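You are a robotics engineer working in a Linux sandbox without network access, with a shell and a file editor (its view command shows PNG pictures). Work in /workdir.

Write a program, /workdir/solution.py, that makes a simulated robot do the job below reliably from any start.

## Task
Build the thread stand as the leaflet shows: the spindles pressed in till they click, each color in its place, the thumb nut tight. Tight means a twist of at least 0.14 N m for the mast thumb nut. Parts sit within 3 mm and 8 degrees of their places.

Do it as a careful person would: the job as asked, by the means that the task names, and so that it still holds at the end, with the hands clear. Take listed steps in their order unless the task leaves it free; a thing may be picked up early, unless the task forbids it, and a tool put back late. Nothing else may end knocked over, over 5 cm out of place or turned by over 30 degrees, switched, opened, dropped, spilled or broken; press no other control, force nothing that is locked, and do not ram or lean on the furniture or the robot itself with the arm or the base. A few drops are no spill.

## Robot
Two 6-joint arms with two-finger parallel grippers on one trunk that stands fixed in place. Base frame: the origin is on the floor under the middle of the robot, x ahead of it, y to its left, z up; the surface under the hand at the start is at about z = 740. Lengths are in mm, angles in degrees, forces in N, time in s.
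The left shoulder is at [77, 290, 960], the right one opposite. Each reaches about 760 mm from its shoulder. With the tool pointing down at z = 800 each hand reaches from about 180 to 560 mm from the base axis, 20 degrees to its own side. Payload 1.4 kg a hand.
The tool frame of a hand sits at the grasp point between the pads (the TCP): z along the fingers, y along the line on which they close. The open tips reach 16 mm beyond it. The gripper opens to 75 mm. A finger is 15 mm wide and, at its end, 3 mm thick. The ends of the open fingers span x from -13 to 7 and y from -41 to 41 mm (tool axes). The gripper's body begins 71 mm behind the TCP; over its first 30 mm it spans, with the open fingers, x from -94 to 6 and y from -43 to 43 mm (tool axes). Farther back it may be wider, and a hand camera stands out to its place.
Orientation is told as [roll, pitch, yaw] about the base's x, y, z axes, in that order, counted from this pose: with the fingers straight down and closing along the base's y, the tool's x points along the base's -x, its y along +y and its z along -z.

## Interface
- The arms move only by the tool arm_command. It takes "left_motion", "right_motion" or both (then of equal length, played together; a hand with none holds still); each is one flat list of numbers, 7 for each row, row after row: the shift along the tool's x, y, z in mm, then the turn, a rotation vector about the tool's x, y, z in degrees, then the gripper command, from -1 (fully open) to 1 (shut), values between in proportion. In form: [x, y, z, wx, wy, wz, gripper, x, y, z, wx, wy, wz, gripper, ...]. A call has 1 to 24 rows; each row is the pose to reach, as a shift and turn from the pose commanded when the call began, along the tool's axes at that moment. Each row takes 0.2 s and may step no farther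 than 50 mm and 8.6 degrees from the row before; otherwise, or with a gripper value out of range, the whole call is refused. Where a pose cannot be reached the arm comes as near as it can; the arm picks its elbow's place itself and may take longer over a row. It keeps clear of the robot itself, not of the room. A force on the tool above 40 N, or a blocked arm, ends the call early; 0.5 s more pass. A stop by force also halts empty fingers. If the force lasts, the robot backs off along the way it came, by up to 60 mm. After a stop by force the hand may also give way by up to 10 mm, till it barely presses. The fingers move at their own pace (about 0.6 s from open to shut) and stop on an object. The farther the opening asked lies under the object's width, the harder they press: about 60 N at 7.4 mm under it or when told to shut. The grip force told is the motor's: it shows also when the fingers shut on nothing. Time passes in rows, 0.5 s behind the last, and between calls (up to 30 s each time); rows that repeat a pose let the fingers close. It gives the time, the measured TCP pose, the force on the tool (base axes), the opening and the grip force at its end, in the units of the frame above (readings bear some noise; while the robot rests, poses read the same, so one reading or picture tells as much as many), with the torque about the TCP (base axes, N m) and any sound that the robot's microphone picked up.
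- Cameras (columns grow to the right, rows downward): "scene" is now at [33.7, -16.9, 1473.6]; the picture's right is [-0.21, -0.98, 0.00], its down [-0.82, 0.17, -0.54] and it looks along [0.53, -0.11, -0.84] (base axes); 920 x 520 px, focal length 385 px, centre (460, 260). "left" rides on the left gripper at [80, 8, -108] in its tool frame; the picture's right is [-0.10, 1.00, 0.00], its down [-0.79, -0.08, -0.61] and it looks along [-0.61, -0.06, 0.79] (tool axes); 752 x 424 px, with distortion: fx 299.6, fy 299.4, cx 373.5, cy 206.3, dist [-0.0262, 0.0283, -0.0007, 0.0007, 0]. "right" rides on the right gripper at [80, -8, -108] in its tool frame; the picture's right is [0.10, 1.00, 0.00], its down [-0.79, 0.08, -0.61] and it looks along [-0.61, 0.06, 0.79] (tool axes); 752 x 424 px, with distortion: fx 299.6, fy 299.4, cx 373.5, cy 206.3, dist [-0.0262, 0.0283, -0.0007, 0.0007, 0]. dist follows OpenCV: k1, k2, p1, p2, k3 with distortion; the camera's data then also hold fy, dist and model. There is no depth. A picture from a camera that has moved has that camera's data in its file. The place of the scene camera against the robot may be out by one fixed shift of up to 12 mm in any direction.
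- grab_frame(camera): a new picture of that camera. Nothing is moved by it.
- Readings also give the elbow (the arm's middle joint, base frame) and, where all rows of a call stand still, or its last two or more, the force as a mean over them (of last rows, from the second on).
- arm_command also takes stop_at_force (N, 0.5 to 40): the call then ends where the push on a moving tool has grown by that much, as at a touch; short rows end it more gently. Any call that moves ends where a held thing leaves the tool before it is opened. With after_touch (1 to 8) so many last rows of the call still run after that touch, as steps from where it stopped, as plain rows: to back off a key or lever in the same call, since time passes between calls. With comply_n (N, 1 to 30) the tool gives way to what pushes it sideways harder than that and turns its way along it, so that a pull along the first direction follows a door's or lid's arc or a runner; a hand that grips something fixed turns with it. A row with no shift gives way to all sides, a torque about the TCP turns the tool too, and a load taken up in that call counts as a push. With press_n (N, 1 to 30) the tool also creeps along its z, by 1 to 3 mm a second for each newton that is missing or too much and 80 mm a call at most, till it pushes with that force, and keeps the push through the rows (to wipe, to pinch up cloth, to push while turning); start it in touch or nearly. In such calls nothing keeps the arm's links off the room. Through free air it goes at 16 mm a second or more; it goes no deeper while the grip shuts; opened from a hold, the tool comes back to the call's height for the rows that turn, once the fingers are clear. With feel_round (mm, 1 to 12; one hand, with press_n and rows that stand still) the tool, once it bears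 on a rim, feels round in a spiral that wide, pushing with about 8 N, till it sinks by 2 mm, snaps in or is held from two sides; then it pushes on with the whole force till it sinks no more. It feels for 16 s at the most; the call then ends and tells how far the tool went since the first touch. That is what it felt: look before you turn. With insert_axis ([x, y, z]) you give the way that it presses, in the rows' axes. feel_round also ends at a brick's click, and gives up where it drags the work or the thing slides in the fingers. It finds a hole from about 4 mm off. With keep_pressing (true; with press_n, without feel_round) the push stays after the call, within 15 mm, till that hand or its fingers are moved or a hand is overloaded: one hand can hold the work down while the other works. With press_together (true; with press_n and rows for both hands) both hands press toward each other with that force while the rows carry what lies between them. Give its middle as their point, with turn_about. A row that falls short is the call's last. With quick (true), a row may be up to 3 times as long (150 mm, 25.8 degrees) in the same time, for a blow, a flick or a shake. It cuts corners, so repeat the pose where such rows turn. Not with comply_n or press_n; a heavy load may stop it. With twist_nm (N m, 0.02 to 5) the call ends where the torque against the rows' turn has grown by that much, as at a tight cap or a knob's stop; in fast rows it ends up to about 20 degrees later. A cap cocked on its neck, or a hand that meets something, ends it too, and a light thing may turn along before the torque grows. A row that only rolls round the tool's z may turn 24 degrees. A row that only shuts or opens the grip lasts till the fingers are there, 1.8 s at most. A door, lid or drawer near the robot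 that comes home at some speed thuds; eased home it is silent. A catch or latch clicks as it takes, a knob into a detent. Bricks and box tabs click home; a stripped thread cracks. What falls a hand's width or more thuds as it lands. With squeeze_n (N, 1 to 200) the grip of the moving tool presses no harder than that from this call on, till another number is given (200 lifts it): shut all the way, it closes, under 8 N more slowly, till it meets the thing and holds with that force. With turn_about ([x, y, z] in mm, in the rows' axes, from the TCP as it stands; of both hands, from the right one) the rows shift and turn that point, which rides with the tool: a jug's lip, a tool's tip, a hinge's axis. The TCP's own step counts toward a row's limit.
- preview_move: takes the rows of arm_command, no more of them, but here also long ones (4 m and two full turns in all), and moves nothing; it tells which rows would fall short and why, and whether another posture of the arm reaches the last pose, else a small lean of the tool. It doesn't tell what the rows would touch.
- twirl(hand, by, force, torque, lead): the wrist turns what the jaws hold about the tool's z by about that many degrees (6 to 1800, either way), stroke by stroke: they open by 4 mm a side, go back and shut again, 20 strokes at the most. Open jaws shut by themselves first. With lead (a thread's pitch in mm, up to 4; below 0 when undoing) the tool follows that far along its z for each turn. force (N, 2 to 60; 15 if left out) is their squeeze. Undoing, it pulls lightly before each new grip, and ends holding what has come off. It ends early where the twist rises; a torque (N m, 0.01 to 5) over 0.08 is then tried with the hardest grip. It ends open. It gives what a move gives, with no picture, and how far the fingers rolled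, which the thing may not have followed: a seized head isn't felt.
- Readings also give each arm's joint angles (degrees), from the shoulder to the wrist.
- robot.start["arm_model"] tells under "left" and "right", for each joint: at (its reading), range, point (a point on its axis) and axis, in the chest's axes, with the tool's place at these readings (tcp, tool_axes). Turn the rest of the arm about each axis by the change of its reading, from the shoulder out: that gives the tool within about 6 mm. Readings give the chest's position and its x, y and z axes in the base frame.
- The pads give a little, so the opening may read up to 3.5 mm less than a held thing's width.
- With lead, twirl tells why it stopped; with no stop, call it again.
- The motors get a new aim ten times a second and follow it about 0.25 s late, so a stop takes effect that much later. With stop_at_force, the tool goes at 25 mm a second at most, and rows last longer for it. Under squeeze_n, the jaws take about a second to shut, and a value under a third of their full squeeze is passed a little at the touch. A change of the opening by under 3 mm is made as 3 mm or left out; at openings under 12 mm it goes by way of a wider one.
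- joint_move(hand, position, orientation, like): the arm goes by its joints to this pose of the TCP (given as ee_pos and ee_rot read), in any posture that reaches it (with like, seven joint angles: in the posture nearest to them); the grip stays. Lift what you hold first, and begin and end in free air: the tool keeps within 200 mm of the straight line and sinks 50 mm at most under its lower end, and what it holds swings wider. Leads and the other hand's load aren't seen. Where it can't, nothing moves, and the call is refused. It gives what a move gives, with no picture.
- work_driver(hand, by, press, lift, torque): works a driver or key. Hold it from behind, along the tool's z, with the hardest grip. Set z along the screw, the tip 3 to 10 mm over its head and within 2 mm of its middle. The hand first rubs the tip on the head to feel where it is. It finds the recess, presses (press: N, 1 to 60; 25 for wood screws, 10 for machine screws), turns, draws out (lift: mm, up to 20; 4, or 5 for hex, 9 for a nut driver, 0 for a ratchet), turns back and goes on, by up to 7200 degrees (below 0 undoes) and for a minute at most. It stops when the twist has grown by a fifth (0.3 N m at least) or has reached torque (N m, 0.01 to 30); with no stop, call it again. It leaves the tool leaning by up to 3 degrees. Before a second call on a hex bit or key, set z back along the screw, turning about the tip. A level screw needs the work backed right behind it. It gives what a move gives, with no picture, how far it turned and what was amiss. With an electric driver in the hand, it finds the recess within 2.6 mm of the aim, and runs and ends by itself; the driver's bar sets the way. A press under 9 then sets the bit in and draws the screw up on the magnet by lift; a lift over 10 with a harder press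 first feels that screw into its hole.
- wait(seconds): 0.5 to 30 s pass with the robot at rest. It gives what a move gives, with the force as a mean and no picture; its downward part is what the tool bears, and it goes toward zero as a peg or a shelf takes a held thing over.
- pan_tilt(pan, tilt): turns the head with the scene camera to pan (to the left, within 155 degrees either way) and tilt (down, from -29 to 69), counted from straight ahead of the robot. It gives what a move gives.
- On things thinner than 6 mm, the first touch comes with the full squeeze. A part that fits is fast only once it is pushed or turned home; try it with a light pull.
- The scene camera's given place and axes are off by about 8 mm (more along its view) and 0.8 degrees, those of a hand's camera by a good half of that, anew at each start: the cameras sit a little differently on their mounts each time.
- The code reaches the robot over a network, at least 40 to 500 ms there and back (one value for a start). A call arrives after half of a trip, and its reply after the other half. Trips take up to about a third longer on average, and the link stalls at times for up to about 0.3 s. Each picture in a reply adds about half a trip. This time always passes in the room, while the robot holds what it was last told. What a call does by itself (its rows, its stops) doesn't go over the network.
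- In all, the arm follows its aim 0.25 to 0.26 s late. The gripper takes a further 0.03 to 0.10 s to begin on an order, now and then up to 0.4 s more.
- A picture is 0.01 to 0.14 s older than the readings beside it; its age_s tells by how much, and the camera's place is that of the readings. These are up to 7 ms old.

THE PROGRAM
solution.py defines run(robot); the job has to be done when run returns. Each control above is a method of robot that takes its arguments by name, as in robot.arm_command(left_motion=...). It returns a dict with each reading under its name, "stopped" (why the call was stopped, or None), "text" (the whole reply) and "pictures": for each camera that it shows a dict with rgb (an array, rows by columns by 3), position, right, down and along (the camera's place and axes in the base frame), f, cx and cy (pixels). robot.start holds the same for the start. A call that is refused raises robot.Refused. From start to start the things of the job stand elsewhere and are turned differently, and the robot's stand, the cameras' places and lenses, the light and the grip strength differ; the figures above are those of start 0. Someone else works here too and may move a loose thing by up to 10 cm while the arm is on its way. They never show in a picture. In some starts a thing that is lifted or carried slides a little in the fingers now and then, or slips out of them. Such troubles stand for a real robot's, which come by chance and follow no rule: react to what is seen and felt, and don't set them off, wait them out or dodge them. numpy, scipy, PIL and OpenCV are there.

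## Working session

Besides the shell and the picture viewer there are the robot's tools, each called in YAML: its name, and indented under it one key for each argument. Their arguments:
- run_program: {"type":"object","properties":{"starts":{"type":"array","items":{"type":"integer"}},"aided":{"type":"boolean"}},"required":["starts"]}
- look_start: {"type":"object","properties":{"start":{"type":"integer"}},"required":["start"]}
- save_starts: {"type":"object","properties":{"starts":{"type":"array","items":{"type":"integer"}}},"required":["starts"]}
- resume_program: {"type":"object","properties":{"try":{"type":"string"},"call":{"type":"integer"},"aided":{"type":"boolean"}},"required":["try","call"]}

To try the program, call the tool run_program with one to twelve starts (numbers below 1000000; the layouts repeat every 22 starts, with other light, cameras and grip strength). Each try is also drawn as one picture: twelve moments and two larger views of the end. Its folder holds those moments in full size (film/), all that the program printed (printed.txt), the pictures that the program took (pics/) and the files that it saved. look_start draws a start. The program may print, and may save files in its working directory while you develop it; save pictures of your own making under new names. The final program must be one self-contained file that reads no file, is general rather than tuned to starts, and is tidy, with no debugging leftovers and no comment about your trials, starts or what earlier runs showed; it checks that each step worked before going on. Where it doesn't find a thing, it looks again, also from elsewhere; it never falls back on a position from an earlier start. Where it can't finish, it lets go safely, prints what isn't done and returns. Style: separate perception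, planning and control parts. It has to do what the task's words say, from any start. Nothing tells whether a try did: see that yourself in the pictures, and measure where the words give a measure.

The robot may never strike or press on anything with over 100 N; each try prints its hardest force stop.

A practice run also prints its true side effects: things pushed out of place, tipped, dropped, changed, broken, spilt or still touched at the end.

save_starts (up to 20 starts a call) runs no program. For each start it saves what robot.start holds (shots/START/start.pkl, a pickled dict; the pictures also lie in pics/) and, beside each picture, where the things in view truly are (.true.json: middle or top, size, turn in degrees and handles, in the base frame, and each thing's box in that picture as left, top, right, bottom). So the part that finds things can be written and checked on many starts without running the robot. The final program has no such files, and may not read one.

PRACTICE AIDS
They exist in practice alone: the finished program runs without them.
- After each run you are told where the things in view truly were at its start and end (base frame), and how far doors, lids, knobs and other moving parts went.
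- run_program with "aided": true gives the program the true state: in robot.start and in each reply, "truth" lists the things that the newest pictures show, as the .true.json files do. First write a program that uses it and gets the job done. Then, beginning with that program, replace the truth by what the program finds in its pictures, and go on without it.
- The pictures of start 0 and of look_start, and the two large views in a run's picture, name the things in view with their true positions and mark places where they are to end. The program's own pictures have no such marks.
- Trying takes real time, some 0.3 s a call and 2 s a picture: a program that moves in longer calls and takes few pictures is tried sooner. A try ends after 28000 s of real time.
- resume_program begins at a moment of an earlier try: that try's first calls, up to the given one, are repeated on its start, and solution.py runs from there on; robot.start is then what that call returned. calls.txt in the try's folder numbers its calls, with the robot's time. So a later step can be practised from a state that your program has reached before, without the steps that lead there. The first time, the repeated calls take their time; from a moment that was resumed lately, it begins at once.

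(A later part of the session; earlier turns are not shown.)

```bash
cd /workdir && cat src/j_sight.py
```

```text
import numpy as np
from a_geometry import *
from c_things import *
from d_fitting import *
from e_calibration import *
from f_world import *
from i_survey import *
from tracing import trace

# ======================================================================== perception: the parts in the hands' cameras

FOUND = 0.33  # the least share of a part's edges that must show where they should
BLURS = (4, 2, 1.2, 0.8)


def likeliest(view, starts, reach, others, count):
    """The bodies and their twists that match the picture best when slid by up to reach mm."""
    scored = []
    for body, twists in starts:
        freedom = body.freedoms[0]
        score, twists = search(view, [body], twists, freedom, reach * view.scale(freedom.pivot), others)
        scored.append((score, body, twists))
    return best_of(scored, count)


class Sighting:
    """Pictures from the arms' cameras, placed by the board, the base and what sits on it. Parts can be fitted in."""

    def __init__(self, world, *arms):
        self.world, self.views, self.hands, self.twists = world, [], {}, {}
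        self.base = Body(BASE, world.base, Freedom(place_of(world.base), world.base_covariance))
        self.parts = {}
        for part in world.seated:
            self.parts[part] = self.seated_body(part, part.place, part.kind.slack)
        self.landmarks = [Body(BOARD, np.eye(4)), self.base, *self.parts.values()]
        for arm in arms:
            self.add(arm)

    def seated_body(self, part, place, slack):
        host = self.parts[place.host] if place.host else self.base
        T = host.T @ place.offset
        return Body(part.shape, T, Freedom(place_of(T), scatter(*slack)), *host.freedoms)

    @property
    def bodies(self):
        return list(dict.fromkeys([*self.landmarks, *self.parts.values()]))

    def add(self, arm):
        """Takes a picture with the arm's camera, and places it by the landmarks that show in it."""
        view = arm.view()
        view.occluders = self.world.grippers(arm)
        fit = self._anchor(arm, view)
        if fit.support() < 0.4 and len(fit.matches()) > 150:
            arm.calibration.loosen()
            fit = self._anchor(arm, view)
        holds = fit.support() > 0.3 and len(fit.matches()) > 50
        view.ignored = [body for body in self.landmarks if not holds or fit.support(body) < 0.25]
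        if holds:
            self.twists = {**self.twists, **fit.twists}
        self.views.append(view)
        trace("anchor", self, arm, view, fit)

    def _anchor(self, arm, view):
        self.hands[arm] = Freedom(place_of(arm.tool), arm.calibration.spread())
        view.freedoms = [self.hands[arm]]
        skews = [{self.parts[bar].freedoms[0]: np.r_[0, 0, 0, 0, 0, angle]} for bar in self.world.bars
                 for angle in (-4, -2, 2, 4)]
        return anchor(view, self.landmarks, self.world.occluders(*self.world.seated), skews)

    def _others(self, part):
        landmarks = [(body.shape, displaced(body.T, body.freedoms, self.twists)) for body in self.landmarks]
        return self.world.occluders(part, *self.parts) + landmarks

    def find(self, part, guesses, reach, trials=2):
        """Fits the part in, if a view shows it within reach mm of one of the guesses (a body and its twist)."""
        others = self._others(part)
        starts = [(body, {**self.twists, body.freedoms[0]: twist}) for body, twist in guesses]
        for view in self.views:
            body, fit = max(((body, Fit([view], [body], twists, others, BLURS, 2.0, only=body.freedoms[:1]))
                             for body, twists in [starts[0], *likeliest(view, starts, reach, others, trials)]),
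                            key=lambda pair: pair[1].merit)
            trace("find", self, part, body, fit)
            if fit.support() > FOUND:
                self.parts[part], self.twists = body, fit.twists
                return True
        return False

    def fit(self, twists):
        return Fit(self.views, self.bodies, twists, self.world.occluders(*self.parts), (*BLURS, 0.6), 2.5)

    def conclude(self):
        """Fits everything together, and updates the world and the arms' calibration by it."""
        world, fit = self.world, self.fit(self.twists)
        world.base, world.base_covariance = fit.pose(self.base), fit.covariance(self.base.freedoms[0])
        for part, body in self.parts.items():
            part.T = fit.pose(body)
        for bar in world.bars:
            bar.place.offset = pose(turn_about(Z, world.skew_of(bar)), place_of(bar.place.offset))
        for arm, freedom in self.hands.items():
            if arm.held in self.parts:
                arm.in_hand = inverse(nudged(arm.tool, fit.twists.get(freedom, np.zeros(6)))) @ arm.held.T
            arm.calibration.learn(fit.twists.get(freedom, np.zeros(6)), fit.covariance(freedom))
            arm.update()
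        trace("conclude", self, fit)
        return fit


class HeldSighting(Sighting):
    """Pictures of the part in an arm's hand: from that hand's camera, and then from the other's.

    sights are the lines of sight along which both the part and the stand show.
    """

    def __init__(self, world, arm):
        super().__init__(world, arm)
        self.arm, self.part, self.sights = arm, arm.held, []
        pivot, axes, wobble = place_of(arm.tool), axes_of(arm.tool), self.part.kind.wobble
        body = self._body(arm.tool @ arm.as_gripped, (1.5, 0.6, 1.5), (wobble, 5, wobble))
        known, closing = twist_about(pivot, self.part.T, body.T), axes[:, 1]
        self.turns = [np.r_[0, 0, 0, closing * angle] for angle in sorted(steps(16, 4), key=abs)]
        self.has_moved = not self.find(self.part, [(body, known + each) for each in self.turns], 8)
        if self.has_moved:
            down = unit(closing * closing[2] - Z)
            poses = [pivoted(shifted(self.part.T, drop * down), turn_about(closing, angle), pivot)
                     for drop in (0, 10, 20) for angle in sorted(steps(48, 6), key=abs)]
            guesses = [(self._body(T, (4, 1, 4), (2 * wobble, 5, 2 * wobble)), np.zeros(6)) for T in poses]
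            if not self.find(self.part, guesses, 10, 5):
                raise Mishap(f"the {self.part.name} doesn't show in the hand")
        self.body = self.parts[self.part]

    def _body(self, T, shift, angle):
        tool = self.arm.tool
        slide = Freedom(place_of(tool), scatter(shift, angle, axes_of(tool)))
        return Body(self.part.shape, T, slide, self.hands[self.arm])

    def conclude(self):
        """Also notes if a part that could be stood up and taken anew has slid far in the fingers."""
        arm, fit = self.arm, super().conclude()
        arm.has_slid |= self.part.kind.stands and norm(place_of(inverse(arm.in_hand) - inverse(arm.as_gripped))) > 10
        if self.has_moved:
            arm.as_gripped = arm.in_hand
        return fit

    def add_side_view(self, helper):
        self.add(helper)
        view, fit, slide = self.views[-1], self.fit(self.twists), self.body.freedoms[0]
        if not self.sights or fit.support(self.body, view) < 0.4:
            reach, others = 9 * view.scale(self.part.middle), self._others(self.part)
            starts = [{**self.twists, slide: self.twists[slide] + each} for each in self.turns]
            scored = [search(view, [self.body], start, self.hands[self.arm], reach, others) for start in starts]
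            fit = max([fit, *map(self.fit, best_of(scored, 2))], key=lambda fit: fit.merit)
        self.twists = fit.twists
        self.sights = [place_of(self.part.T) - view.eye for view in self.views if fit.support(self.body, view) > 0.25
                       and len(fit.matches(view=view)) > len(fit.matches(self.body, view)) + 60]

    @property
    def doubt(self):
        """Within about how many mm the part's place over the stand is known."""
        information = np.eye(3) / 3 ** 2
        for sight in self.sights:
            information += (np.eye(3) - np.outer(unit(sight), unit(sight))) * (600 / norm(sight)) ** 2
        return np.sqrt(np.linalg.eigvalsh(np.linalg.inv(information)[:2, :2]).max())


def lying_body(shape, T, level, doubt, turn_doubt):
    spreads = ((doubt, doubt, 0.4), (0.2, 0.2, turn_doubt)) if level else ((doubt, doubt, 2.0), turn_doubt + 2)
    return Body(shape, T, Freedom(apply(T, shape.middle), scatter(*spreads)))


def attitudes(world, part):
    """The poses in which a part that was spotted may lie, in groups; each after whether it is level."""
    kind, middle = part.kind, part.middle
    ground = (*middle[:2], world.level_at(middle))
    ring = middle + 0.7 * part.shape.radius * heading(np.arange(8) * 45)
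    low = (*middle[:2], min(world.level_at(point) for point in ring))
    groups = [(part.level, [part.T])]
    if min(kind.rests):
        flat = min(kind.rests)
        for turns in bearing(axis_of(part.T)) + (steps(88, 4) if kind is SPINDLE else steps(12, 3)) + [[0], [180]]:
            groups.append((True, [kind.resting(ground, flat, azimuth) for azimuth in turns]))
            groups += [(False, [kind.resting(low, flat + slope, azimuth) for azimuth in turns])
                       for slope in (-25, -10, 10, 25)]
    elif not kind.round:
        for turns in bearing(part.T[:3, 0]) + steps(12, 4) + [[0], [180]]:
            groups += [(True, [kind.resting(ground, tilt, azimuth) for azimuth in turns]) for tilt in (0, 180)]
            groups += [(False, [kind.resting(ground, tilt, azimuth) for azimuth in turns]) for tilt in (-12, 12)]
    else:
        groups += [(True, [kind.resting(ground, tilt, 0)]) for tilt in ((0,) if kind is BOBBIN else (0, 180))]
        for half in (0, 180):
            turns = range(half, half + 180, 8)
            groups.append((True, [kind.resting(ground, max(kind.rests), azimuth) for azimuth in turns]))
            for tilt in range(16, 90 if kind is BOBBIN else 130, 16):
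                turns = np.arange(half, half + 180, 16 / np.sin(np.radians(tilt)))
                groups.append((False, [kind.resting(low, tilt, azimuth) for azimuth in turns]))
    return groups


class Candidate:
    """A way in which a spotted part may lie, fitted to all the pictures of it."""

    def __init__(self, world, part, views, body, twists, is_level):
        others = world.occluders(part) + [(BASE, world.base)]
        fit = Fit(views, [body], twists, others, BLURS, 2.0)
        self.body, self.twists, self.is_level, self.T = body, fit.twists, is_level, fit.pose(body)
        self.middle, self.supports = apply(self.T, part.shape.middle), [fit.support(view=view) for view in views]
        self.is_missed = any(len(fit.matches(view=view)) > 50 and fit.support(view=view) < 0.15 for view in views)
        solids = [(BASE, world.base), *world.clutter,
                  *((other.shape, other.T) for other in world.placed(part) if other.doubt <= 2)]
        has_room = min(shape.distance(apply(inverse(T), self.middle)) for shape, T in solids) > 2
        self.colours = [colour_match(view.at(displaced(view.camera, view.freedoms, fit.twists)), part, self.T, others)
                        for view in views if shows_colour(view, part, self.T)]
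        is_plausible = has_room and max(self.colours, default=1) > 0.4
        stray = norm(self.middle - part.middle) / (35 + part.shape.radius / 2)
        weight = (1.15 if is_level else 1) * np.exp(-stray ** 2)
        self.evidence = is_plausible * weight * max((fit.matches() - 0.2).sum() - 0.3 * fit.values @ fit.values, 0)


class Recognition:
    """Finds out how a part that was only spotted lies, by pictures from more and more sides."""

    def __init__(self, world, part):
        self.world, self.part, self.views, self.candidates = world, part, [], []

    def add(self, view):
        world, part = self.world, self.part
        others = world.occluders(part) + [(BASE, world.base)]
        starts = [(candidate.body, candidate.twists, candidate.is_level) for candidate in self.candidates[:8]]
        for is_level, poses in attitudes(world, part):
            spreads = scatter((12, 12, 0.6), (0.3, 0.3, 5)) if is_level else scatter((12, 12, 4), 8)
            guesses = [(Body(part.shape, T, Freedom(apply(T, part.shape.middle), spreads)), {}) for T in poses]
            (body, twists), = likeliest(view, guesses, 10 + part.shape.radius / 2, others, 1)
            starts.append((body, Fit([view], [body], twists, others, BLURS, 2.0, only=body.freedoms).twists, is_level))
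        self.views.append(view)
        self.candidates = sorted((Candidate(world, part, self.views, *start) for start in starts),
                                 key=lambda each: -each.evidence)
        trace("recognise", self)

    @property
    def best(self):
        return self.candidates[0]

    @property
    def lead(self):
        """By what share the best candidate is ahead of those that truly differ from it."""
        best, widest = self.best, 160 if self.part.kind is BOBBIN else 181
        rivals = [each.evidence for each in self.candidates
                  if 20 < angle_between(axis_of(each.T), axis_of(best.T)) < widest
                  or norm(each.middle - best.middle) > 8]
        return (best.evidence - max(rivals, default=0)) / max(best.evidence, 1)

    @property
    def is_sure(self):
        best = self.best
        is_slender = self.part.shape.radius > 40  # any long edge in the room matches much of such a part
        needed = max(len(self.views) * (30 if is_slender or self.lead > 0.45 else 47), 52)
        if best.is_missed or not best.colours or best.evidence < needed:
            return False
        if len(self.views) == 1:
            return best.is_level and best.supports[0] > 0.48 and self.lead > 0.2
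        support = sorted(best.supports)[-2]
        least_lead = 0.27 if is_slender and support < 0.52 else 0.08 if len(self.views) == 2 else 0.02
        return support > 0.38 and self.lead > least_lead

    @property
    def is_hopeless(self):
        return not self.best.evidence or max(self.best.supports) < 0.2 + 0.1 * len(self.views)


def placed_view(world, arm):
    """A new picture from the arm's camera, at its true pose as far as that can be told."""
    sighting = Sighting(world, arm)
    sighting.conclude()
    view = sighting.views[0].at(arm.tool @ arm.mount)
    view.freedoms = [Freedom(place_of(arm.tool), arm.calibration.spread())]
    return view


def see_lying(world, arm, part):
    """Corrects the pose of a loose part by a new picture. Tells whether it is still there."""
    sighting = Sighting(world, arm)
    body = lying_body(part.shape, part.T, part.level, part.doubt + 1, 2)
    found = sighting.find(part, [(body, np.zeros(6))], part.doubt + 8)
    sighting.conclude()
    if found:
        part.doubt = 2.0
    return found


def see_held(world, arm):
    """Corrects how the part lies in the arm's hand."""
    HeldSighting(world, arm).conclude()


def sits_in_place(world, arms, part, place):
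    """Whether the part shows in its place about as well as anywhere above it. Where it shows, its pose is corrected."""
    sighting = Sighting(world, *arms)
    loose, home = (sighting.seated_body(part, place, slack) for slack in (((2, 2, 8), 3), ((0.7, 0.7, 0.7), 2)))
    guesses = [(loose, np.r_[0, 0, height, 0, 0, 0]) for height in np.arange(0, part.kind.entry + 1, 4)]
    if not sighting.find(part, guesses, 3):
        return False
    fit = sighting.conclude()
    part.level, part.doubt = False, 2.0
    others = world.occluders(part) + [(BASE, world.base)]
    at_home = Fit(sighting.views, [home], fit.twists, others, BLURS[1:], 2.5, only=home.freedoms[:1])
    miss = difference(part.T, world.pose_of(place))
    trace("note", "seated", part.name, miss, fit.support(loose), at_home.support(), difference(at_home.pose(home), world.pose_of(place)))
    is_down = abs(miss[2]) < 2 or at_home.support() > fit.support(loose) - 0.06
    return is_down and norm(miss[:2]) < 3 and norm(miss[3:5]) < 7


def seen_in_place(world, arm):
    """The seated parts that show in their places in a new picture."""
    sighting = Sighting(world, arm)
    fit = sighting.conclude()
    trace("note", "shown", [(part.name, round(fit.support(body), 2)) for part, body in sighting.parts.items()])
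    return [part for part, body in sighting.parts.items() if fit.support(body) > 0.25]


def see_stand(world, arm, part=None):
    """Updates the arm's calibration and the stand's pose. Tells whether the seated part, or the base, shows."""
    sighting = Sighting(world, arm)
    return sighting.conclude().support(sighting.parts[part] if part else sighting.base) > FOUND
```

```bash
cd /workdir && cat src/k_handling.py src/l_finding.py
```

```text
from contextlib import suppress
import numpy as np
from a_geometry import *
from c_things import *
from f_world import *
from g_planning import *
from h_control import *
from j_sight import *
from tracing import trace

# ======================================================================== control: handling the parts

HOVER = 7.0


def parking_reading(arm):
    return tool_pose((220, 430 * arm.side, 1010), 25 * arm.side)


def travel(world, arm, T):
    posture = arm.postures_for(T)
    route = arm.chain.slack(posture) > -1 and plan_route(arm, world, posture)
    if not route:
        raise Mishap(f"the {arm.name} arm has no free way")
    arm.follow(route)


def park(world, arm):
    if norm(place_of(arm.reading) - place_of(parking_reading(arm))) > 20:
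        travel(world, arm, arm.calibration.true_pose(parking_reading(arm)))


def other_arm(world, arm):
    return next(other for other in world.arms if other is not arm)


def post_lookout(world, arms, target, **wishes):
    """Sends the arm that is best placed for it to look at the target. Gives that arm, or None."""
    plans = [plan for arm in arms for plan in plan_lookout(arm, world, target, **wishes)]
    for cost, arm, tool in sorted(plans, key=lambda plan: plan[0])[:30:3]:
        route = plan_route(arm, world, arm.postures_for(tool))
        trace("lookout", arm, cost, tool, route)
        if route:
            arm.follow(route)
            return arm
    return None


def rock_flat(arm, grip):
    """Rocks the fingers on a bar that they hold by its corners, pressing it down, till it lies flat on the pads."""
    for angle in (4, 7, 10):
        if arm.opening > grip.width + 1:
            turns = np.outer(angle * np.sin(np.linspace(0, 2 * np.pi, 13)), arm.aim[:3, 1])
            arm.must_play(np.r_[arm.loaded(nudged(arm.aim, np.c_[0 * turns, turns]), -4 * Z), [arm.aim]])
            trace("note", "rocked", angle, arm.opening)


def take(world, part, transfer, rise=LIFT):
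    """Grips the part as planned and lifts it."""
    arm, grip, planned = transfer.arm, transfer.grip, part.middle
    park(world, other_arm(world, arm))
    arm.release_opening = opening_for(part.kind, grip)
    arm.open_to(arm.release_opening)
    travel(world, arm, backed(part.T @ transfer.tool_on_part, BACK_OFF))
    for distance in (18, 3):
        if not see_lying(world, arm, part) or norm(part.middle - planned) > 14:
            part.doubt = 12.0
            arm.glide(backed(arm.tool, 30))
            raise Mishap(f"the {part.name} isn't where it was")
        arm.glide(backed(part.T @ transfer.tool_on_part, distance), pace=5.0)
    tool = part.T @ transfer.tool_on_part
    arm.settle(tool, across=1.0, along=1.2)
    arm.close(part.kind.squeeze)
    trace("closed", arm, part, tool)
    if grip.twist:
        rock_flat(arm, grip)
    if not grip.fits(arm.opening):
        part.doubt = 8.0
        part.shunned.append(grip)
        arm.open_to(arm.release_opening)
        arm.glide(backed(tool, BACK_OFF))
        raise Mishap(f"the fingers missed the {part.name}")
    off = difference(inverse(arm.tool) @ tool, np.eye(4)) * (1, 0, 1, 0, 1, 0)
    arm.hold(part, nudged(np.eye(4), off) @ inverse(grip.holding))
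    arm.shift(rise * Z, pace=5.0)
    if transfer.final:
        see_held(world, arm)
        check_grip(arm)


def shove(world, part, plan):
    """Moves the part along its support with the shut fingertips."""
    arm, way, planned = plan.arm, plan.way, part.middle
    trace("drag", part, arm, plan.tool, way)
    park(world, other_arm(world, arm))
    arm.open_to(PINCH_OPENING)
    travel(world, arm, shifted(plan.tool, LIFT * Z))
    if not see_lying(world, arm, part) or norm(part.middle - planned) > 8:
        part.doubt = 12.0
        raise Mishap(f"the {part.name} isn't where it was")
    tool = shifted(plan.tool, part.middle - planned)
    arm.close(10)
    arm.glide(shifted(tool, 5 * Z), pace=5.0)
    arm.settle(shifted(tool, 4 * Z), across=1.0, along=2.0)
    start = shifted(arm.aim, (place_of(tool - arm.tool)[2] - plan.load / 2) * Z)
    shifts = np.outer(np.r_[0, 0, 0, eased(norm(way) / 4), 1], way @ axes_of(arm.calibration.robot_base))
    forces = -plan.load * np.outer(np.minimum(np.arange(len(shifts)) / 2, 1), Z)
    arm.must_play(arm.loaded(shifted(start, shifts), forces))
    trace("slid", arm, shifted(tool, way))
    arm.glide(shifted(arm.tool, LIFT * Z), pace=5.0)
    arm.open_to(PINCH_OPENING)
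    part.suspect(shifted(part.T, way))


def check_grip(arm):
    if arm.has_slid:
        raise Mishap(f"the {arm.held.name} has slid in the fingers")


def let_go(arm):
    """Opens the fingers round what they hold, and backs off."""
    arm.relax()
    arm.held = None
    arm.open_to(arm.release_opening)
    arm.glide(backed(arm.tool, BACK_OFF), pace=6.0)


def height_over(goal, T):
    return (place_of(T) - place_of(goal)) @ axis_of(goal)


def raised(goal, height):
    return shifted(goal, height * axis_of(goal))


def carry_over(world, arm, goal, rise):
    """Brings the held part to rise mm over the goal, turned as suits the arm."""
    goal = plan_placing(arm, world, goal, rise)
    if goal is None:
        raise Mishap(f"the {arm.held.name} lies badly in the hand")
    travel(world, arm, raised(goal, rise) @ inverse(arm.in_hand))


def set_down(world, arm, goal):
    """Puts the held part down on a level support."""
    part = arm.held
    goal = plan_placing(arm, world, goal, LIFT)
    if goal is None:
        raise Mishap(f"the {part.name} lies badly in the hand")
    travel(world, arm, shifted(goal, LIFT * Z) @ inverse(arm.in_hand))
    with suppress(Mishap):
        see_held(world, arm)
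    goal = part.kind.like(goal, part.T)
    arm.glide(shifted(goal, HOVER * Z) @ inverse(arm.in_hand), pace=5.0)
    arm.settle(shifted(goal, 5 * Z), across=2.0)
    arm.shift(-9 * Z, pace=2.0)
    let_go(arm)
    part.doubt = 8.0
    trace("set_down", part)


def put_aside(world, arm, is_urgent=True):
    """Puts the held part down at a free spot. Unless that is urgent, it is kept if it can't be laid at rest."""
    goal = plan_parting(arm, world, is_urgent)
    if goal is not None:
        set_down(world, arm, goal)
    elif is_urgent:
        raise Mishap(f"the {arm.held.name} can't be put down")


def withdraw(world, arm):
    """Takes the hand, and what it holds, clear of whatever it is near."""
    solids = [(BASE, world.base), (BOARD, np.eye(4)), (TABLE_TOP, np.eye(4)), *world.occluders(arm.held)]

    def room(shape, T):
        return min(shape.gaps(T[None], *solid)[0] for solid in solids)

    if arm.held:
        rise = next((rise for rise in range(0, 90, 5) if room(arm.held.shape, shifted(arm.held.T, rise * Z)) > 5), 0)
        if rise:
            arm.glide(shifted(arm.tool, rise * Z), pace=4.0)
    elif room(arm.shape, arm.tool) < 10:
        arm.open_to(max(arm.opening, arm.release_opening))
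        arm.glide(backed(arm.tool, BACK_OFF), pace=6.0)
from contextlib import suppress
import numpy as np
from k_handling import *
from tracing import trace

# ======================================================================== control: looking for things

HEAD_POSES = ((0, 55), (18, 48), (-18, 48), (0, 42), (0, 65))


def survey_room(link, world):
    """Finds the board, the base and what stands about, and reads the leaflet. Gives the cones' colours in order."""
    for pan, tilt in HEAD_POSES:
        link.call("pan_tilt", pan=pan, tilt=tilt)
        view = link.view("scene")
        board = find_board(view)
        leaflet = board and read_leaflet(view.at(board[1]))
        if leaflet:
            break
    else:
        raise Mishap("the parts board and the leaflet don't show")
    (robot_base, camera), (colours, sheet) = board, leaflet
    for arm in world.arms:
        arm.calibration = Calibration(arm.chain, robot_base, arm.posture)
        arm.update()
    world.head = Head(link, camera)
    world.fixtures = [(TRUNK, robot_base), (BEYOND_TABLE, np.eye(4))]
    world.clutter = [(shape, np.eye(4)) for shape in (sheet, *Survey(view.at(camera), world).clutter())]
    return colours


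def free_arms(world):
    return [arm for arm in world.arms if not arm.held]


def clear_view(world):
    """A picture from the head with the free arms out of the way."""
    for arm in free_arms(world):
        park(world, arm)
    return world.head.view()


def find_stand(world, view):
    """Follows the base to where the head's picture shows it, if it has moved. Tells whether it shows."""
    T = find_base(view, world)
    if T is not None and (np.abs(difference(T, world.base)) > (2.5, 2.5, 2.5, 1.5, 1.5, 1.5)).any():
        world.move_base(T)
    return T is not None


def calibrate(world, arm):
    """Finds where the hand's camera sits and how the arm's readings are off, by looking at the base."""
    mount, good_looks = None, 0
    looks = ((0, 0, 60, 290), (0, 60, 40, 225), (30, 130, 70, 225), (0, 0, 45, 360), (0, 40, 70, 290))
    for x, y, elevation, distance in looks:
        if post_lookout(world, [arm], apply(world.base, (x, y * arm.side, 10)), elevation=elevation, distance=distance):
            if mount is None:
                mount = find_camera_mount(arm.link.view(arm.name), arm.side, arm.opening)
                arm.mount = arm.mount if mount is None else mount
            good_looks += see_stand(world, arm)
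        if good_looks == 3:
            return park(world, arm)
    raise Mishap(f"the {arm.name} hand's camera doesn't show the base")


def locate(world, part):
    """Takes a close look at a part whose place is roughly known, and more from elsewhere if in doubt.

    Tells whether it is there.
    """
    recognition = Recognition(world, part)
    for _ in range(3):
        sights = [part.middle - view.eye for view in recognition.views]
        arm = post_lookout(world, free_arms(world), part.middle, subjects=[part], sights=sights)
        if arm is None:
            break
        recognition.add(placed_view(world, arm))
        if recognition.is_sure:
            part.T, part.level, part.doubt = recognition.best.T, recognition.best.is_level, 2.0
            return True
        if recognition.is_hopeless:
            break
    return False


def leads(world, part):
    """Rough poses of a lost part: by what is new to the head's camera, by all it shows, then by the hands' cameras."""
    view, last = clear_view(world), part.lost_at
    find_stand(world, view)
    if part.backdrop:
        yield from Survey(view, world, part.backdrop).spots(part)[:3]
    yield from Survey(view, world).spots(part)[:3]
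    targets = np.array([(0, 0, 0), (140, 0, 0), (-170, 0, 0), *zip(*grid((-120, 120), (-200, 200), 0)), (-40, 380, 0),
                        (-40, -380, 0)])
    for target in [last * (1, 1, 0), *targets[np.argsort(norm(targets - last))]]:
        arm = post_lookout(world, free_arms(world), target * 1.0, distance=290.0)
        if arm:
            yield from Survey(placed_view(world, arm), world).spots(part)[:2]


def search_for(world, part):
    """Looks all over the table for a part that isn't where it was thought to be."""
    part.lose()
    tried = 2 * part.dead_ends
    for T in leads(world, part):
        middle = apply(T, part.shape.middle)
        if sum(norm(middle - other) < 10 + part.shape.radius / 3 for other in tried) < 1 + (len(tried) > 8):
            tried.append(middle)
            part.suspect(T)
            if locate(world, part):
                return
            part.T = None
    raise Mishap(f"the {part.name} doesn't show anywhere")


def spot_parts(world, view):
    """Gives each part that has no pose yet a rough one, by the head's picture."""
    survey = Survey(view, world)
    for part in world.parts:
        part.backdrop = Snapshot(view)
        if part.T is None:
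            part.suspect(next(iter(survey.spots(part)), None))


def make_sure_of(world, part):
    if part.T is None or part.doubt > 2 and not locate(world, part):
        search_for(world, part)


def bring_within_reach(world, part):
    """Makes sure where the part lies, and draws it nearer while it is too far out for a good grip."""
    make_sure_of(world, part)
    for _ in range(3):
        plan = is_far_out(world, part) and plan_drag(world, part)
        if not plan:
            break
        shove(world, part, plan)
        make_sure_of(world, part)


def take_stock(world, *without):
    """Looks over the table from the head, and finds again what has been moved."""
    view = clear_view(world)
    if not find_stand(world, view) and not (post_lookout(world, world.arms[:1], place_of(world.base), distance=290.0)
                                            and see_stand(world, world.arms[0])):
        raise Mishap("the base doesn't show")
    loose = world.placed(*world.seated, *without)
    for part in loose:
        if seems_moved(view, part):
            trace("note", "moved?", part.name)
            part.doubt = 12.0
    for part in loose:
        with suppress(Mishap):
            make_sure_of(world, part)
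            part.backdrop = Snapshot(view)
    return view


def is_found_in_place(world, part, place):
    """Whether a part that was last known to be close to its place sits in it, by a good look from both hands."""
    target = apply(world.pose_of(place), part.shape.middle)
    if norm((part.whereabouts - target)[:2]) > 30:
        return False
    arms, sights = [], []
    for arm in world.arms:
        if post_lookout(world, [arm], target, subjects=[part, place.host], sights=sights, elevation=40.0):
            arms.append(arm)
            sights.append(target - place_of(arm.tool @ arm.mount))
    return sits_in_place(world, arms, part, place)


def unseen_parts(world):
    """The seated parts that don't show in their places from any side, but for those that the cones cover."""
    unseen = [part for part in world.seated if part.kind not in (SPINDLE, HOLDER)]
    for arm, height in ((arm, height) for height in (60, 160, 10) for arm in world.arms):
        target = apply(world.base, (20, 30 * arm.side, height))
        if unseen and post_lookout(world, [arm], target, subjects=world.seated, elevation=35.0, distance=225.0):
            shown = seen_in_place(world, arm)
            unseen = [part for part in unseen if part not in shown]
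            park(world, arm)
    return unseen
```

```bash
cd /workdir && cat src/m_fitting_in.py; cat src/n_job.py
```

```text
import numpy as np
from l_finding import *
from tracing import trace

# ======================================================================== control: putting the parts together

SNUG, TIGHT = 0.11, 0.2  # N m


def measure_held(world, arm, place, looks, is_posted):
    """Corrects where the held part is over its place, by its hand's camera and up to so many looks of the other's."""
    part, helper = arm.held, other_arm(world, arm)
    foot = apply(world.pose_of(place), (part.kind.entry + HOVER + part.shape.bounds[0][2]) * Z)
    sighting, tried = HeldSighting(world, arm), [foot - place_of(arm.tool @ arm.mount)]
    for look in range(looks):
        if look or not is_posted:
            is_moved = post_lookout(world, [helper], foot, subjects=[part, place.host], sights=tried, elevation=35.0,
                                    distance=180.0)
            if look and not is_moved:
                break
        sighting.add_side_view(helper)
        tried = [*sighting.sights, foot - sighting.views[-1].eye]
        if sighting.doubt < 0.55:
            break
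    sighting.conclude()
    check_grip(arm)
    trace("note", "measured", len(sighting.views), len(sighting.sights), round(sighting.doubt, 2))
    if looks > 1 and not sighting.sights:
        raise Mishap("the stand isn't where it was")


def line_up(world, arm, place):
    """Sets the held part right over its place. Gives the pose that it is to go down to."""
    part, hover, goal = arm.held, arm.held.kind.entry + HOVER, world.pose_of(place)
    if norm(place_of(part.T - raised(goal, hover))) > 15:
        carry_over(world, arm, goal, hover + 10)
    for attempt in range(4):
        measure_held(world, arm, place, 3 if attempt else 1, attempt > 0)
        goal = part.kind.like(world.pose_of(place), part.T)
        miss = difference(raised(goal, hover), part.T)
        trace("line_up", arm, part, miss, "")
        arm.settle(raised(goal, hover))
        if attempt and norm(miss[:2]) < 3.5 and norm(miss[3:]) < 2.5:
            break
    return goal


def holding_at(arm, goal, height):
    """The tool's pose when the held part is so high over the goal."""
    return raised(goal, height) @ inverse(arm.in_hand)


def rubbing(arm, aim, force, radius, rounds):
    """Aims that press the held part down where this aim has it, and lead it round that place."""
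    count = 8 * rounds + 1
    outward = np.minimum(np.linspace(0.6, 1, count), np.arange(count)[::-1])[:, None] * heading(45.0 * np.arange(count))
    return arm.loaded(shifted(aim, radius * outward), force * (0.4 * outward - Z))


def tap_in(arm, goal, entry):
    """Lowers the held part onto an opening, in the middle and then round it, till it goes in. Else it lifts it off."""
    kind = arm.held.kind
    if height_over(goal, arm.lead) < entry - 2.5:
        return True
    arm.settle(raised(goal, entry + HOVER))
    spots = [np.zeros(3)] * 3 + list(1.1 * heading(np.arange(5) * 144)) + list(2.2 * heading(30 + np.arange(7) * 154))
    way = (place_of(raised(goal, entry - 1.5)) - place_of(arm.lead)) * (0.7, 0.7, 1)
    touching = nudged(arm.aim, difference(arm.calibration.reading_for(shifted(arm.tool, way)), arm.reading))
    above = arm.aim
    for tap, spot in enumerate(spots):
        descent = nudged(above, np.outer(eased(norm(place_of(touching - above)) / 3), difference(touching, above)))
        pressing = arm.loaded(touching, -kind.touch * np.outer((0.35, 0.7, 1), Z))
        arm.must_play(np.r_[[above], descent, pressing, rubbing(arm, touching, kind.touch, 1.0, min(tap, 1))])
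        trace("bear", arm, goal)
        if height_over(goal, arm.lead) < entry - 2.5:
            return True
        landed = place_of(arm.lead) - place_of(raised(goal, height_over(goal, arm.lead)))
        touching = shifted(touching, 0.8 * (spot - landed))
        above = shifted(touching, 6 * Z)
    arm.glide(holding_at(arm, goal, kind.entry + HOVER), pace=3.0)
    return False


def slide_home(arm, goal):
    """Lowers a part that has entered till it sits. Tells whether it does, by the arm's readings."""
    arm.glide(holding_at(arm, goal, -1.5), pace=6.0)
    trace("slid", arm, goal)
    for firmness in (1.0, 1.5, 2.0, 2.5):
        height = height_over(goal, arm.lead)
        if height < 1.5:
            break
        centre = arm.calibration.reading_for(holding_at(arm, goal, height - 1))
        arm.must_play(rubbing(arm, centre, firmness * arm.held.kind.touch, firmness, 2))
        trace("rub", arm, goal)
    return height_over(goal, arm.lead) < 3.0 and norm(place_of(arm.lead - goal)[:2]) < 4


def is_well_in(world, arm, place):
    """Whether the cameras show the held part so far in its place that it is safer let go than drawn out."""
    arm.relax()
    measure_held(world, arm, place, 1, True)
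    miss = difference(arm.held.T, world.pose_of(place))
    trace("note", "well in?", miss)
    return norm(miss[:2]) < 4 and miss[2] < 0.6 * arm.held.kind.entries[-1]


def is_fast(arm):
    """Whether the held part stays down under a light pull."""
    start, low = arm.aim, arm.lead
    arm.must_play(arm.loaded(arm.reading, np.outer((0.5, 1, 1.5, 2, 2.5, 2.5), Z)))
    rise = height_over(low, arm.lead)
    trace("note", "pulled", rise)
    arm.nudge(difference(start, arm.aim), pace=4.0)
    return rise < 2.5


def click_in(arm, goal):
    """Pushes the held part down its axis, harder each time, till it clicks. Tells whether it went home."""
    shares = np.r_[eased(7), 1, 1, 1, 1 - eased(6)]
    for force in (24, 30, 35):
        if arm.link.has_heard_click:
            return True
        arm.play(arm.loaded(arm.reading, -np.outer(np.maximum(shares * force, 3), axis_of(goal))))
        trace("pressed", arm, goal)
    return arm.link.has_heard_click or is_fast(arm)


def enter(world, arm, place):
    """Brings the held part into the mouth of its place. Gives the pose that it is to go down to.

    A cone's wide mouth needs no feeling for.
    """
    part = arm.held
    for _ in range(2):
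        goal = line_up(world, arm, place)
        world.base_was_touched()
        if part.kind is CONE or all(tap_in(arm, goal, entry) for entry in part.kind.entries):
            return goal
    raise Mishap(f"the {part.name} doesn't go in")


def stands_in(world, part, place):
    """Whether the part is in line with its place, and some way in."""
    miss = difference(part.T, part.kind.like(world.pose_of(place), part.T))
    return norm(miss[:2]) < 5 and miss[2] < part.kind.entry - 2 and norm(miss[3:5]) < 20


def put_in(world, arm, place):
    """Fits the held part to its place and lets go.

    A hand that pressed a spindle from the side would shove the base; it only sets it in, to be taken anew from above.
    """
    part = arm.held
    arm.link.heard.clear()
    was_in = part.has_to_click and stands_in(world, part, place)
    goal = part.kind.like(world.pose_of(place), part.T) if was_in else enter(world, arm, place)
    if was_in or part.has_to_click and angle_between(axis_of(arm.tool), -Z) < 52:
        world.base_was_touched()
        if not click_in(arm, goal):
            raise Mishap(f"the {part.name} doesn't click")
        part.has_to_click = False
    elif slide_home(arm, goal) or is_well_in(world, arm, place):
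        part.has_to_click &= not arm.link.has_heard_click
    else:
        raise Mishap(f"the {part.name} sticks on its way in")
    let_go(arm)
    part.level, part.doubt = False, 12.0


def centre_bar(world, bar, skew):
    """Turns the bar within its play to this skew from the base, by shutting two fingers on one of its wires."""
    goal = pose(turn_about(Z, skew) @ axes_of(world.base), place_of(bar.T))
    plan = plan_pinch(world, bar, goal)
    if plan is None:
        raise Mishap("no hand can get at the guide bar's wires")
    arm, tool = plan
    park(world, other_arm(world, arm))
    arm.open_to(PINCH_OPENING)
    travel(world, arm, backed(tool, BACK_OFF))
    for distance in (20, 0):
        see_stand(world, arm)
        tool = shifted(tool, place_of(bar.T) - place_of(goal))
        goal = pose(axes_of(goal), place_of(bar.T))
        arm.glide(backed(tool, distance), pace=5.0)
    arm.settle(tool, across=0.8, along=3.0)
    arm.close(20)
    arm.open_to(PINCH_OPENING)
    arm.glide(backed(tool, BACK_OFF), pace=6.0)
    see_stand(world, arm)
    trace("note", "bar", world.skew_of(bar))


class Screwing:
    """Turns the nut on its thread, stroke by stroke."""

    OPENING = 42.0

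    def __init__(self, world, nut):
        self.world, self.nut, self.bar = world, nut, nut.place.host
        plan = plan_strokes(world, nut)
        if plan is None:
            raise Mishap("no hand can turn the thumb nut")
        self.arm, self.grip, self.first, self.last = plan
        self.angle = self.halfway = (self.first + self.last) / 2

    def _tools(self, angles):
        return pose(turn_about(Z, angles), place_of(self.nut.T)) @ self.grip.holding

    @property
    def gap(self):
        return height_over(self.bar.T, self.nut.T) - BAR_THICKNESS

    def look(self):
        """Corrects where the nut is; from halfway through a stroke if the bar hides it from here."""
        if see_stand(self.world, self.arm, self.nut):
            self.nut.place.offset = at(0, 0, BAR_THICKNESS + self.gap)
            trace("gap", self)
        elif self.angle != self.halfway:
            angle = self.angle
            self.swing(self.halfway)
            self.look()
            self.swing(angle)
        else:
            self.world.unseat(self.nut)
            raise Mishap("the thumb nut doesn't show on the mast")

    def approach(self):
        """Brings the open fingers round the nut in mid-stroke, where the arm has most room, and turns them back."""
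        park(self.world, other_arm(self.world, self.arm))
        self.arm.open_to(self.OPENING)
        travel(self.world, self.arm, backed(self._tools(self.halfway), BACK_OFF))
        for distance in (20, 0):
            self.look()
            self.arm.glide(backed(self._tools(self.halfway), distance), pace=5.0)
        self.swing((self.halfway + self.first) / 2)
        self.look()
        self.swing(self.first)

    def swing(self, angle):
        angles = self.angle + (angle - self.angle) * eased(abs(angle - self.angle) / 6)
        self.arm.must_play(self.arm.calibration.reading_for(self._tools(angles)))
        self.angle = angle

    def leave(self):
        self.swing(self.halfway)
        self.arm.glide(backed(self.arm.tool, BACK_OFF), pace=6.0)

    def stroke(self, squeeze, torque, span):
        """Grips the nut, turns it by span degrees at most and goes back.

        Gives the angle at which it resisted with the torque; infinity if it didn't.
        """
        arm, start = self.arm, self._tools(self.first)
        arm.settle(start, across=1.5, along=1.5, tries=3)
        angles = self.first + max(self.last - self.first, -span) * eased(13.3)
        aims = arm.calibration.reading_for(self._tools(angles))
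        has_resisted = arm.close_and_twist(squeeze, aims, torque)
        trace("stroke", self, squeeze, has_resisted)
        if not self.grip.fits(arm.opening):
            raise Mishap("the fingers missed the thumb nut")
        reached = norm(difference(aims, arm.reading)[:, 3:]).argmin()
        arm.open_to(self.OPENING, aims[reached::-1])
        return self.first - angles[reached] if has_resisted else np.inf

    def run_down(self, gap):
        """Spins the nut with a light grip till it is within gap mm of the bar, or resists."""
        for _ in range(14):
            self.look()
            strokes = int(np.clip((self.gap - gap) / 0.5, 1, 4))
            if self.gap < gap or any(self.stroke(20, SNUG, 120) < 120 for _ in range(strokes)) and self.gap < 1.5:
                return
        raise Mishap("the thumb nut doesn't go down its thread")

    def tighten(self):
        """Turns the nut home, then on in short strokes till it stands fast against well over the twist asked for."""
        for _ in range(10):
            if self.stroke(20, SNUG, 120) < 120:
                break
            self.look()
        for squeeze in (32, 32, 32, 38, 38, 44, 44, 50, 50, 60):
            self.look()
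            if self.stroke(squeeze, TIGHT, 25) < 9:
                return self.look()
        raise Mishap("the thumb nut doesn't get tight")
import numpy as np
from m_fitting_in import *
from tracing import trace

# ======================================================================== the job

ATTEMPTS = 14


class Job:
    """Builds the stand in the leaflet's order, and keeps a list of what is still to do."""

    def __init__(self, robot):
        self.link, self.world = Link(robot), World()
        self.world.arms = [Arm(self.link, "left"), Arm(self.link, "right")]
        self.to_do = ["bobbin", "mast", "spindles", "cone holders", "cones", "guide bar", "thumb nut"]
        self.awkward = []

    def run(self):
        world = self.world
        colours = self.get_ready()
        self.fit(BOBBIN, [Place(BOBBIN_SEAT)])
        mast, = self.fit(MAST, [Place(MAST_SEAT)])
        spindles = self.fit(SPINDLE, [Place(seat) for seat in SPINDLE_SEATS])
        holders = self.fit(HOLDER, [Place(at(0, 0, COLLAR), spindle) for spindle in spindles])
        self.fit(CONE, [Place(at(0, 0, FLANGE), holder) for holder in holders], colours)
        bar, = self.fit(BAR, [Place(at(0, 0, MAST_SHOULDER), mast)])
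        nut, = (part for part in world.parts if part.kind is NUT)
        self.persist(self.fasten, nut, Place(at(0, 0, BAR_THICKNESS + THREAD_START), bar))
        if abs(world.skew_of(bar) - 1) > 2.2:
            self.persist(centre_bar, world, bar, min(world.skew_of(bar) + 5.5, 1.5))
        self.to_do = [f"check of the {part.name}" for part in self.persist(unseen_parts, world)]
        if self.to_do:
            raise Mishap("not all parts show in their places")

    def get_ready(self):
        """Finds everything. Gives the cones' colours from left to right."""
        world = self.world
        for arm in world.arms:
            arm.jump(parking_reading(arm))
        colours = survey_room(self.link, world)
        loose = [*(Part(CONE, colour=colour) for colour in colours), Part(NUT),
                 *(Part(HOLDER) for _ in range(3)), Part(BOBBIN)]
        world.parts = [Part(MAST, MAST_ON_BEARERS, 1.0), Part(BAR, BAR_ON_BEARERS, 1.0),
                       *(Part(SPINDLE, seat, 1.0) for seat in RACK_SEATS), *loose]
        view = clear_view(world)
        find_stand(world, view)
        spot_parts(world, view)
        for arm in world.arms:
            self.persist(calibrate, world, arm)
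        for part in sorted(world.placed(), key=lambda part: -part.middle[1]):
            if part.doubt > 2 and not self.persist(locate, world, part):
                part.lose()
        for part in loose:
            self.persist(make_sure_of, world, part)
        stand = [(shape, world.base @ T) for shape, T in FINISHED_STAND]
        self.awkward = [part for part in loose if part.kind is not BOBBIN and not stays_handy(world, part, stand)]
        trace("step", self, "ready")
        return colours

    def persist(self, action, *arguments):
        """Does the action, putting things right and trying again where it goes wrong."""
        for attempt in range(ATTEMPTS):
            try:
                if attempt:
                    self.recover(attempt)
                return action(*arguments)
            except (Mishap, ValueError) as mishap:  # a fit or a plan with nothing to go on raises the latter
                trace("mishap", self, mishap)
                print(f"Trouble: {mishap}.")
                last = mishap
        raise last

    def recover(self, attempt):
        """Draws the hands back and looks for the stand.

        A held part is put down if it has slid, else at every other attempt.
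        """
        world = self.world
        for arm in world.arms:
            withdraw(world, arm)
        find_stand(world, clear_view(world))
        for arm in world.arms:
            if arm.held and (attempt % 2 == 0 or arm.has_slid):
                put_aside(world, arm, is_urgent=attempt > 2)

    def fit(self, kind, places, colours=None):
        """Puts a part of the kind at each of the places. Gives the parts."""
        parts = []
        for place, colour in zip(places, colours or [None] * len(places)):
            candidates = [part for part in self.world.parts if part.kind is kind and part.colour == colour
                          and not part.place]
            part = min(candidates, key=lambda part: (part not in self.awkward, part.T is None, -part.whereabouts[1]))
            self.awkward = [other for other in self.awkward if other is not part
                            and not self.persist(self.move_aside, other)]
            self.persist(self.install, part, place)
            parts.append(part)
            trace("step", self, part.name)
        self.to_do.pop(0)
        return parts

    def move_aside(self, part):
        """Moves a part to a free spot if a hand can get at it. Tells whether it could."""
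        world = self.world
        if world.holder_of(part):
            put_aside(world, world.holder_of(part))
            return True
        take_stock(world)
        bring_within_reach(world, part)
        transfer = plan_staging(world, part)
        trace("plan", part, transfer)
        if transfer:
            take(world, part, transfer)
            set_down(world, transfer.arm, transfer.goal)
        return transfer is not None

    def fetch(self, part, place):
        """Gets the part into a hand that can bring it to its place, by way of free spots if need be."""
        world = self.world
        for _ in range(7):
            bring_within_reach(world, part)
            goal, rise = world.pose_of(place), part.kind.entry + HOVER
            transfer = plan_transfer(world, part, goal, rise + 10)
            trace("plan", part, transfer)
            if transfer is None:
                self.make_room(part)
                continue
            if part.has_to_click and transfer.final and stands_in(world, part, place):
                return take(world, part, transfer, 0.0)
            is_threaded = norm(place_of(part.T - goal)[:2]) < 5
            take(world, part, transfer, max(rise - height_over(goal, part.T), 10) if is_threaded else LIFT)
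            if transfer.final:
                return
            set_down(world, transfer.arm, transfer.goal)
        raise Mishap(f"no hand can bring the {part.name} to its place")

    def make_room(self, part):
        """Moves a neighbour out of the way of a part that no hand can grip, or else pushes the part into the open."""
        neighbours = [other for other in self.world.placed(part) if other.kind.round and not other.place
                      and other.kind is not SPINDLE and norm(other.middle - part.middle) < 120]
        if any(self.move_aside(other)
               for other in sorted(neighbours, key=lambda other: norm(other.middle - part.middle))):
            return
        push = plan_push(self.world, part)
        if push is None:
            part.dead_ends.append(part.middle)
            part.lose()
            raise Mishap(f"no hand can get at the {part.name}")
        shove(self.world, part, push)

    def install(self, part, place):
        world = self.world
        if not world.holder_of(part):
            view = take_stock(world, part)
            if is_found_in_place(world, part, place) and not part.has_to_click:
                return world.seat(part, place)
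            if part.T is not None and part.level and seems_moved(view, part):
                part.doubt = 12.0
            self.fetch(part, place)
        arm = world.holder_of(part)
        put_in(world, arm, place)
        if not sits_in_place(world, [arm, other_arm(world, arm)], part, place):
            raise Mishap(f"the {part.name} doesn't sit in its place")
        if part.has_to_click:
            raise Mishap(f"the {part.name} hasn't clicked yet")
        world.seat(part, place)

    def fasten(self, nut, place):
        """Sets the nut on its thread, runs it down, and tightens it on the bar once that stands square."""
        world, bar = self.world, place.host
        if not nut.place:
            self.install(nut, place)
            trace("step", self, "nut on")
        screwing = Screwing(world, nut)
        screwing.approach()
        screwing.run_down(1.0)
        if abs(world.skew_of(bar) - 1) > 1.5:
            screwing.leave()
            centre_bar(world, bar, 1.5)
            screwing.approach()
        trace("step", self, "run down")
        screwing.tighten()
        screwing.leave()

    def finish(self):
        """Puts down what is still held, and takes the hands away."""
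        for arm in self.world.arms:
            try:
                withdraw(self.world, arm)
                if arm.held:
                    put_aside(self.world, arm)
                park(self.world, arm)
            except Exception as trouble:
                print(f"The {arm.name} hand couldn't be cleared: {trouble}.")


def run(robot):
    job = Job(robot)
    try:
        job.run()
        print("The thread stand is built.")
    except Exception as trouble:
        trace("mishap", job, trouble)
        print(f"Stopped: {trouble}. Not done: {', '.join(job.to_do)}.")
    job.finish()
```

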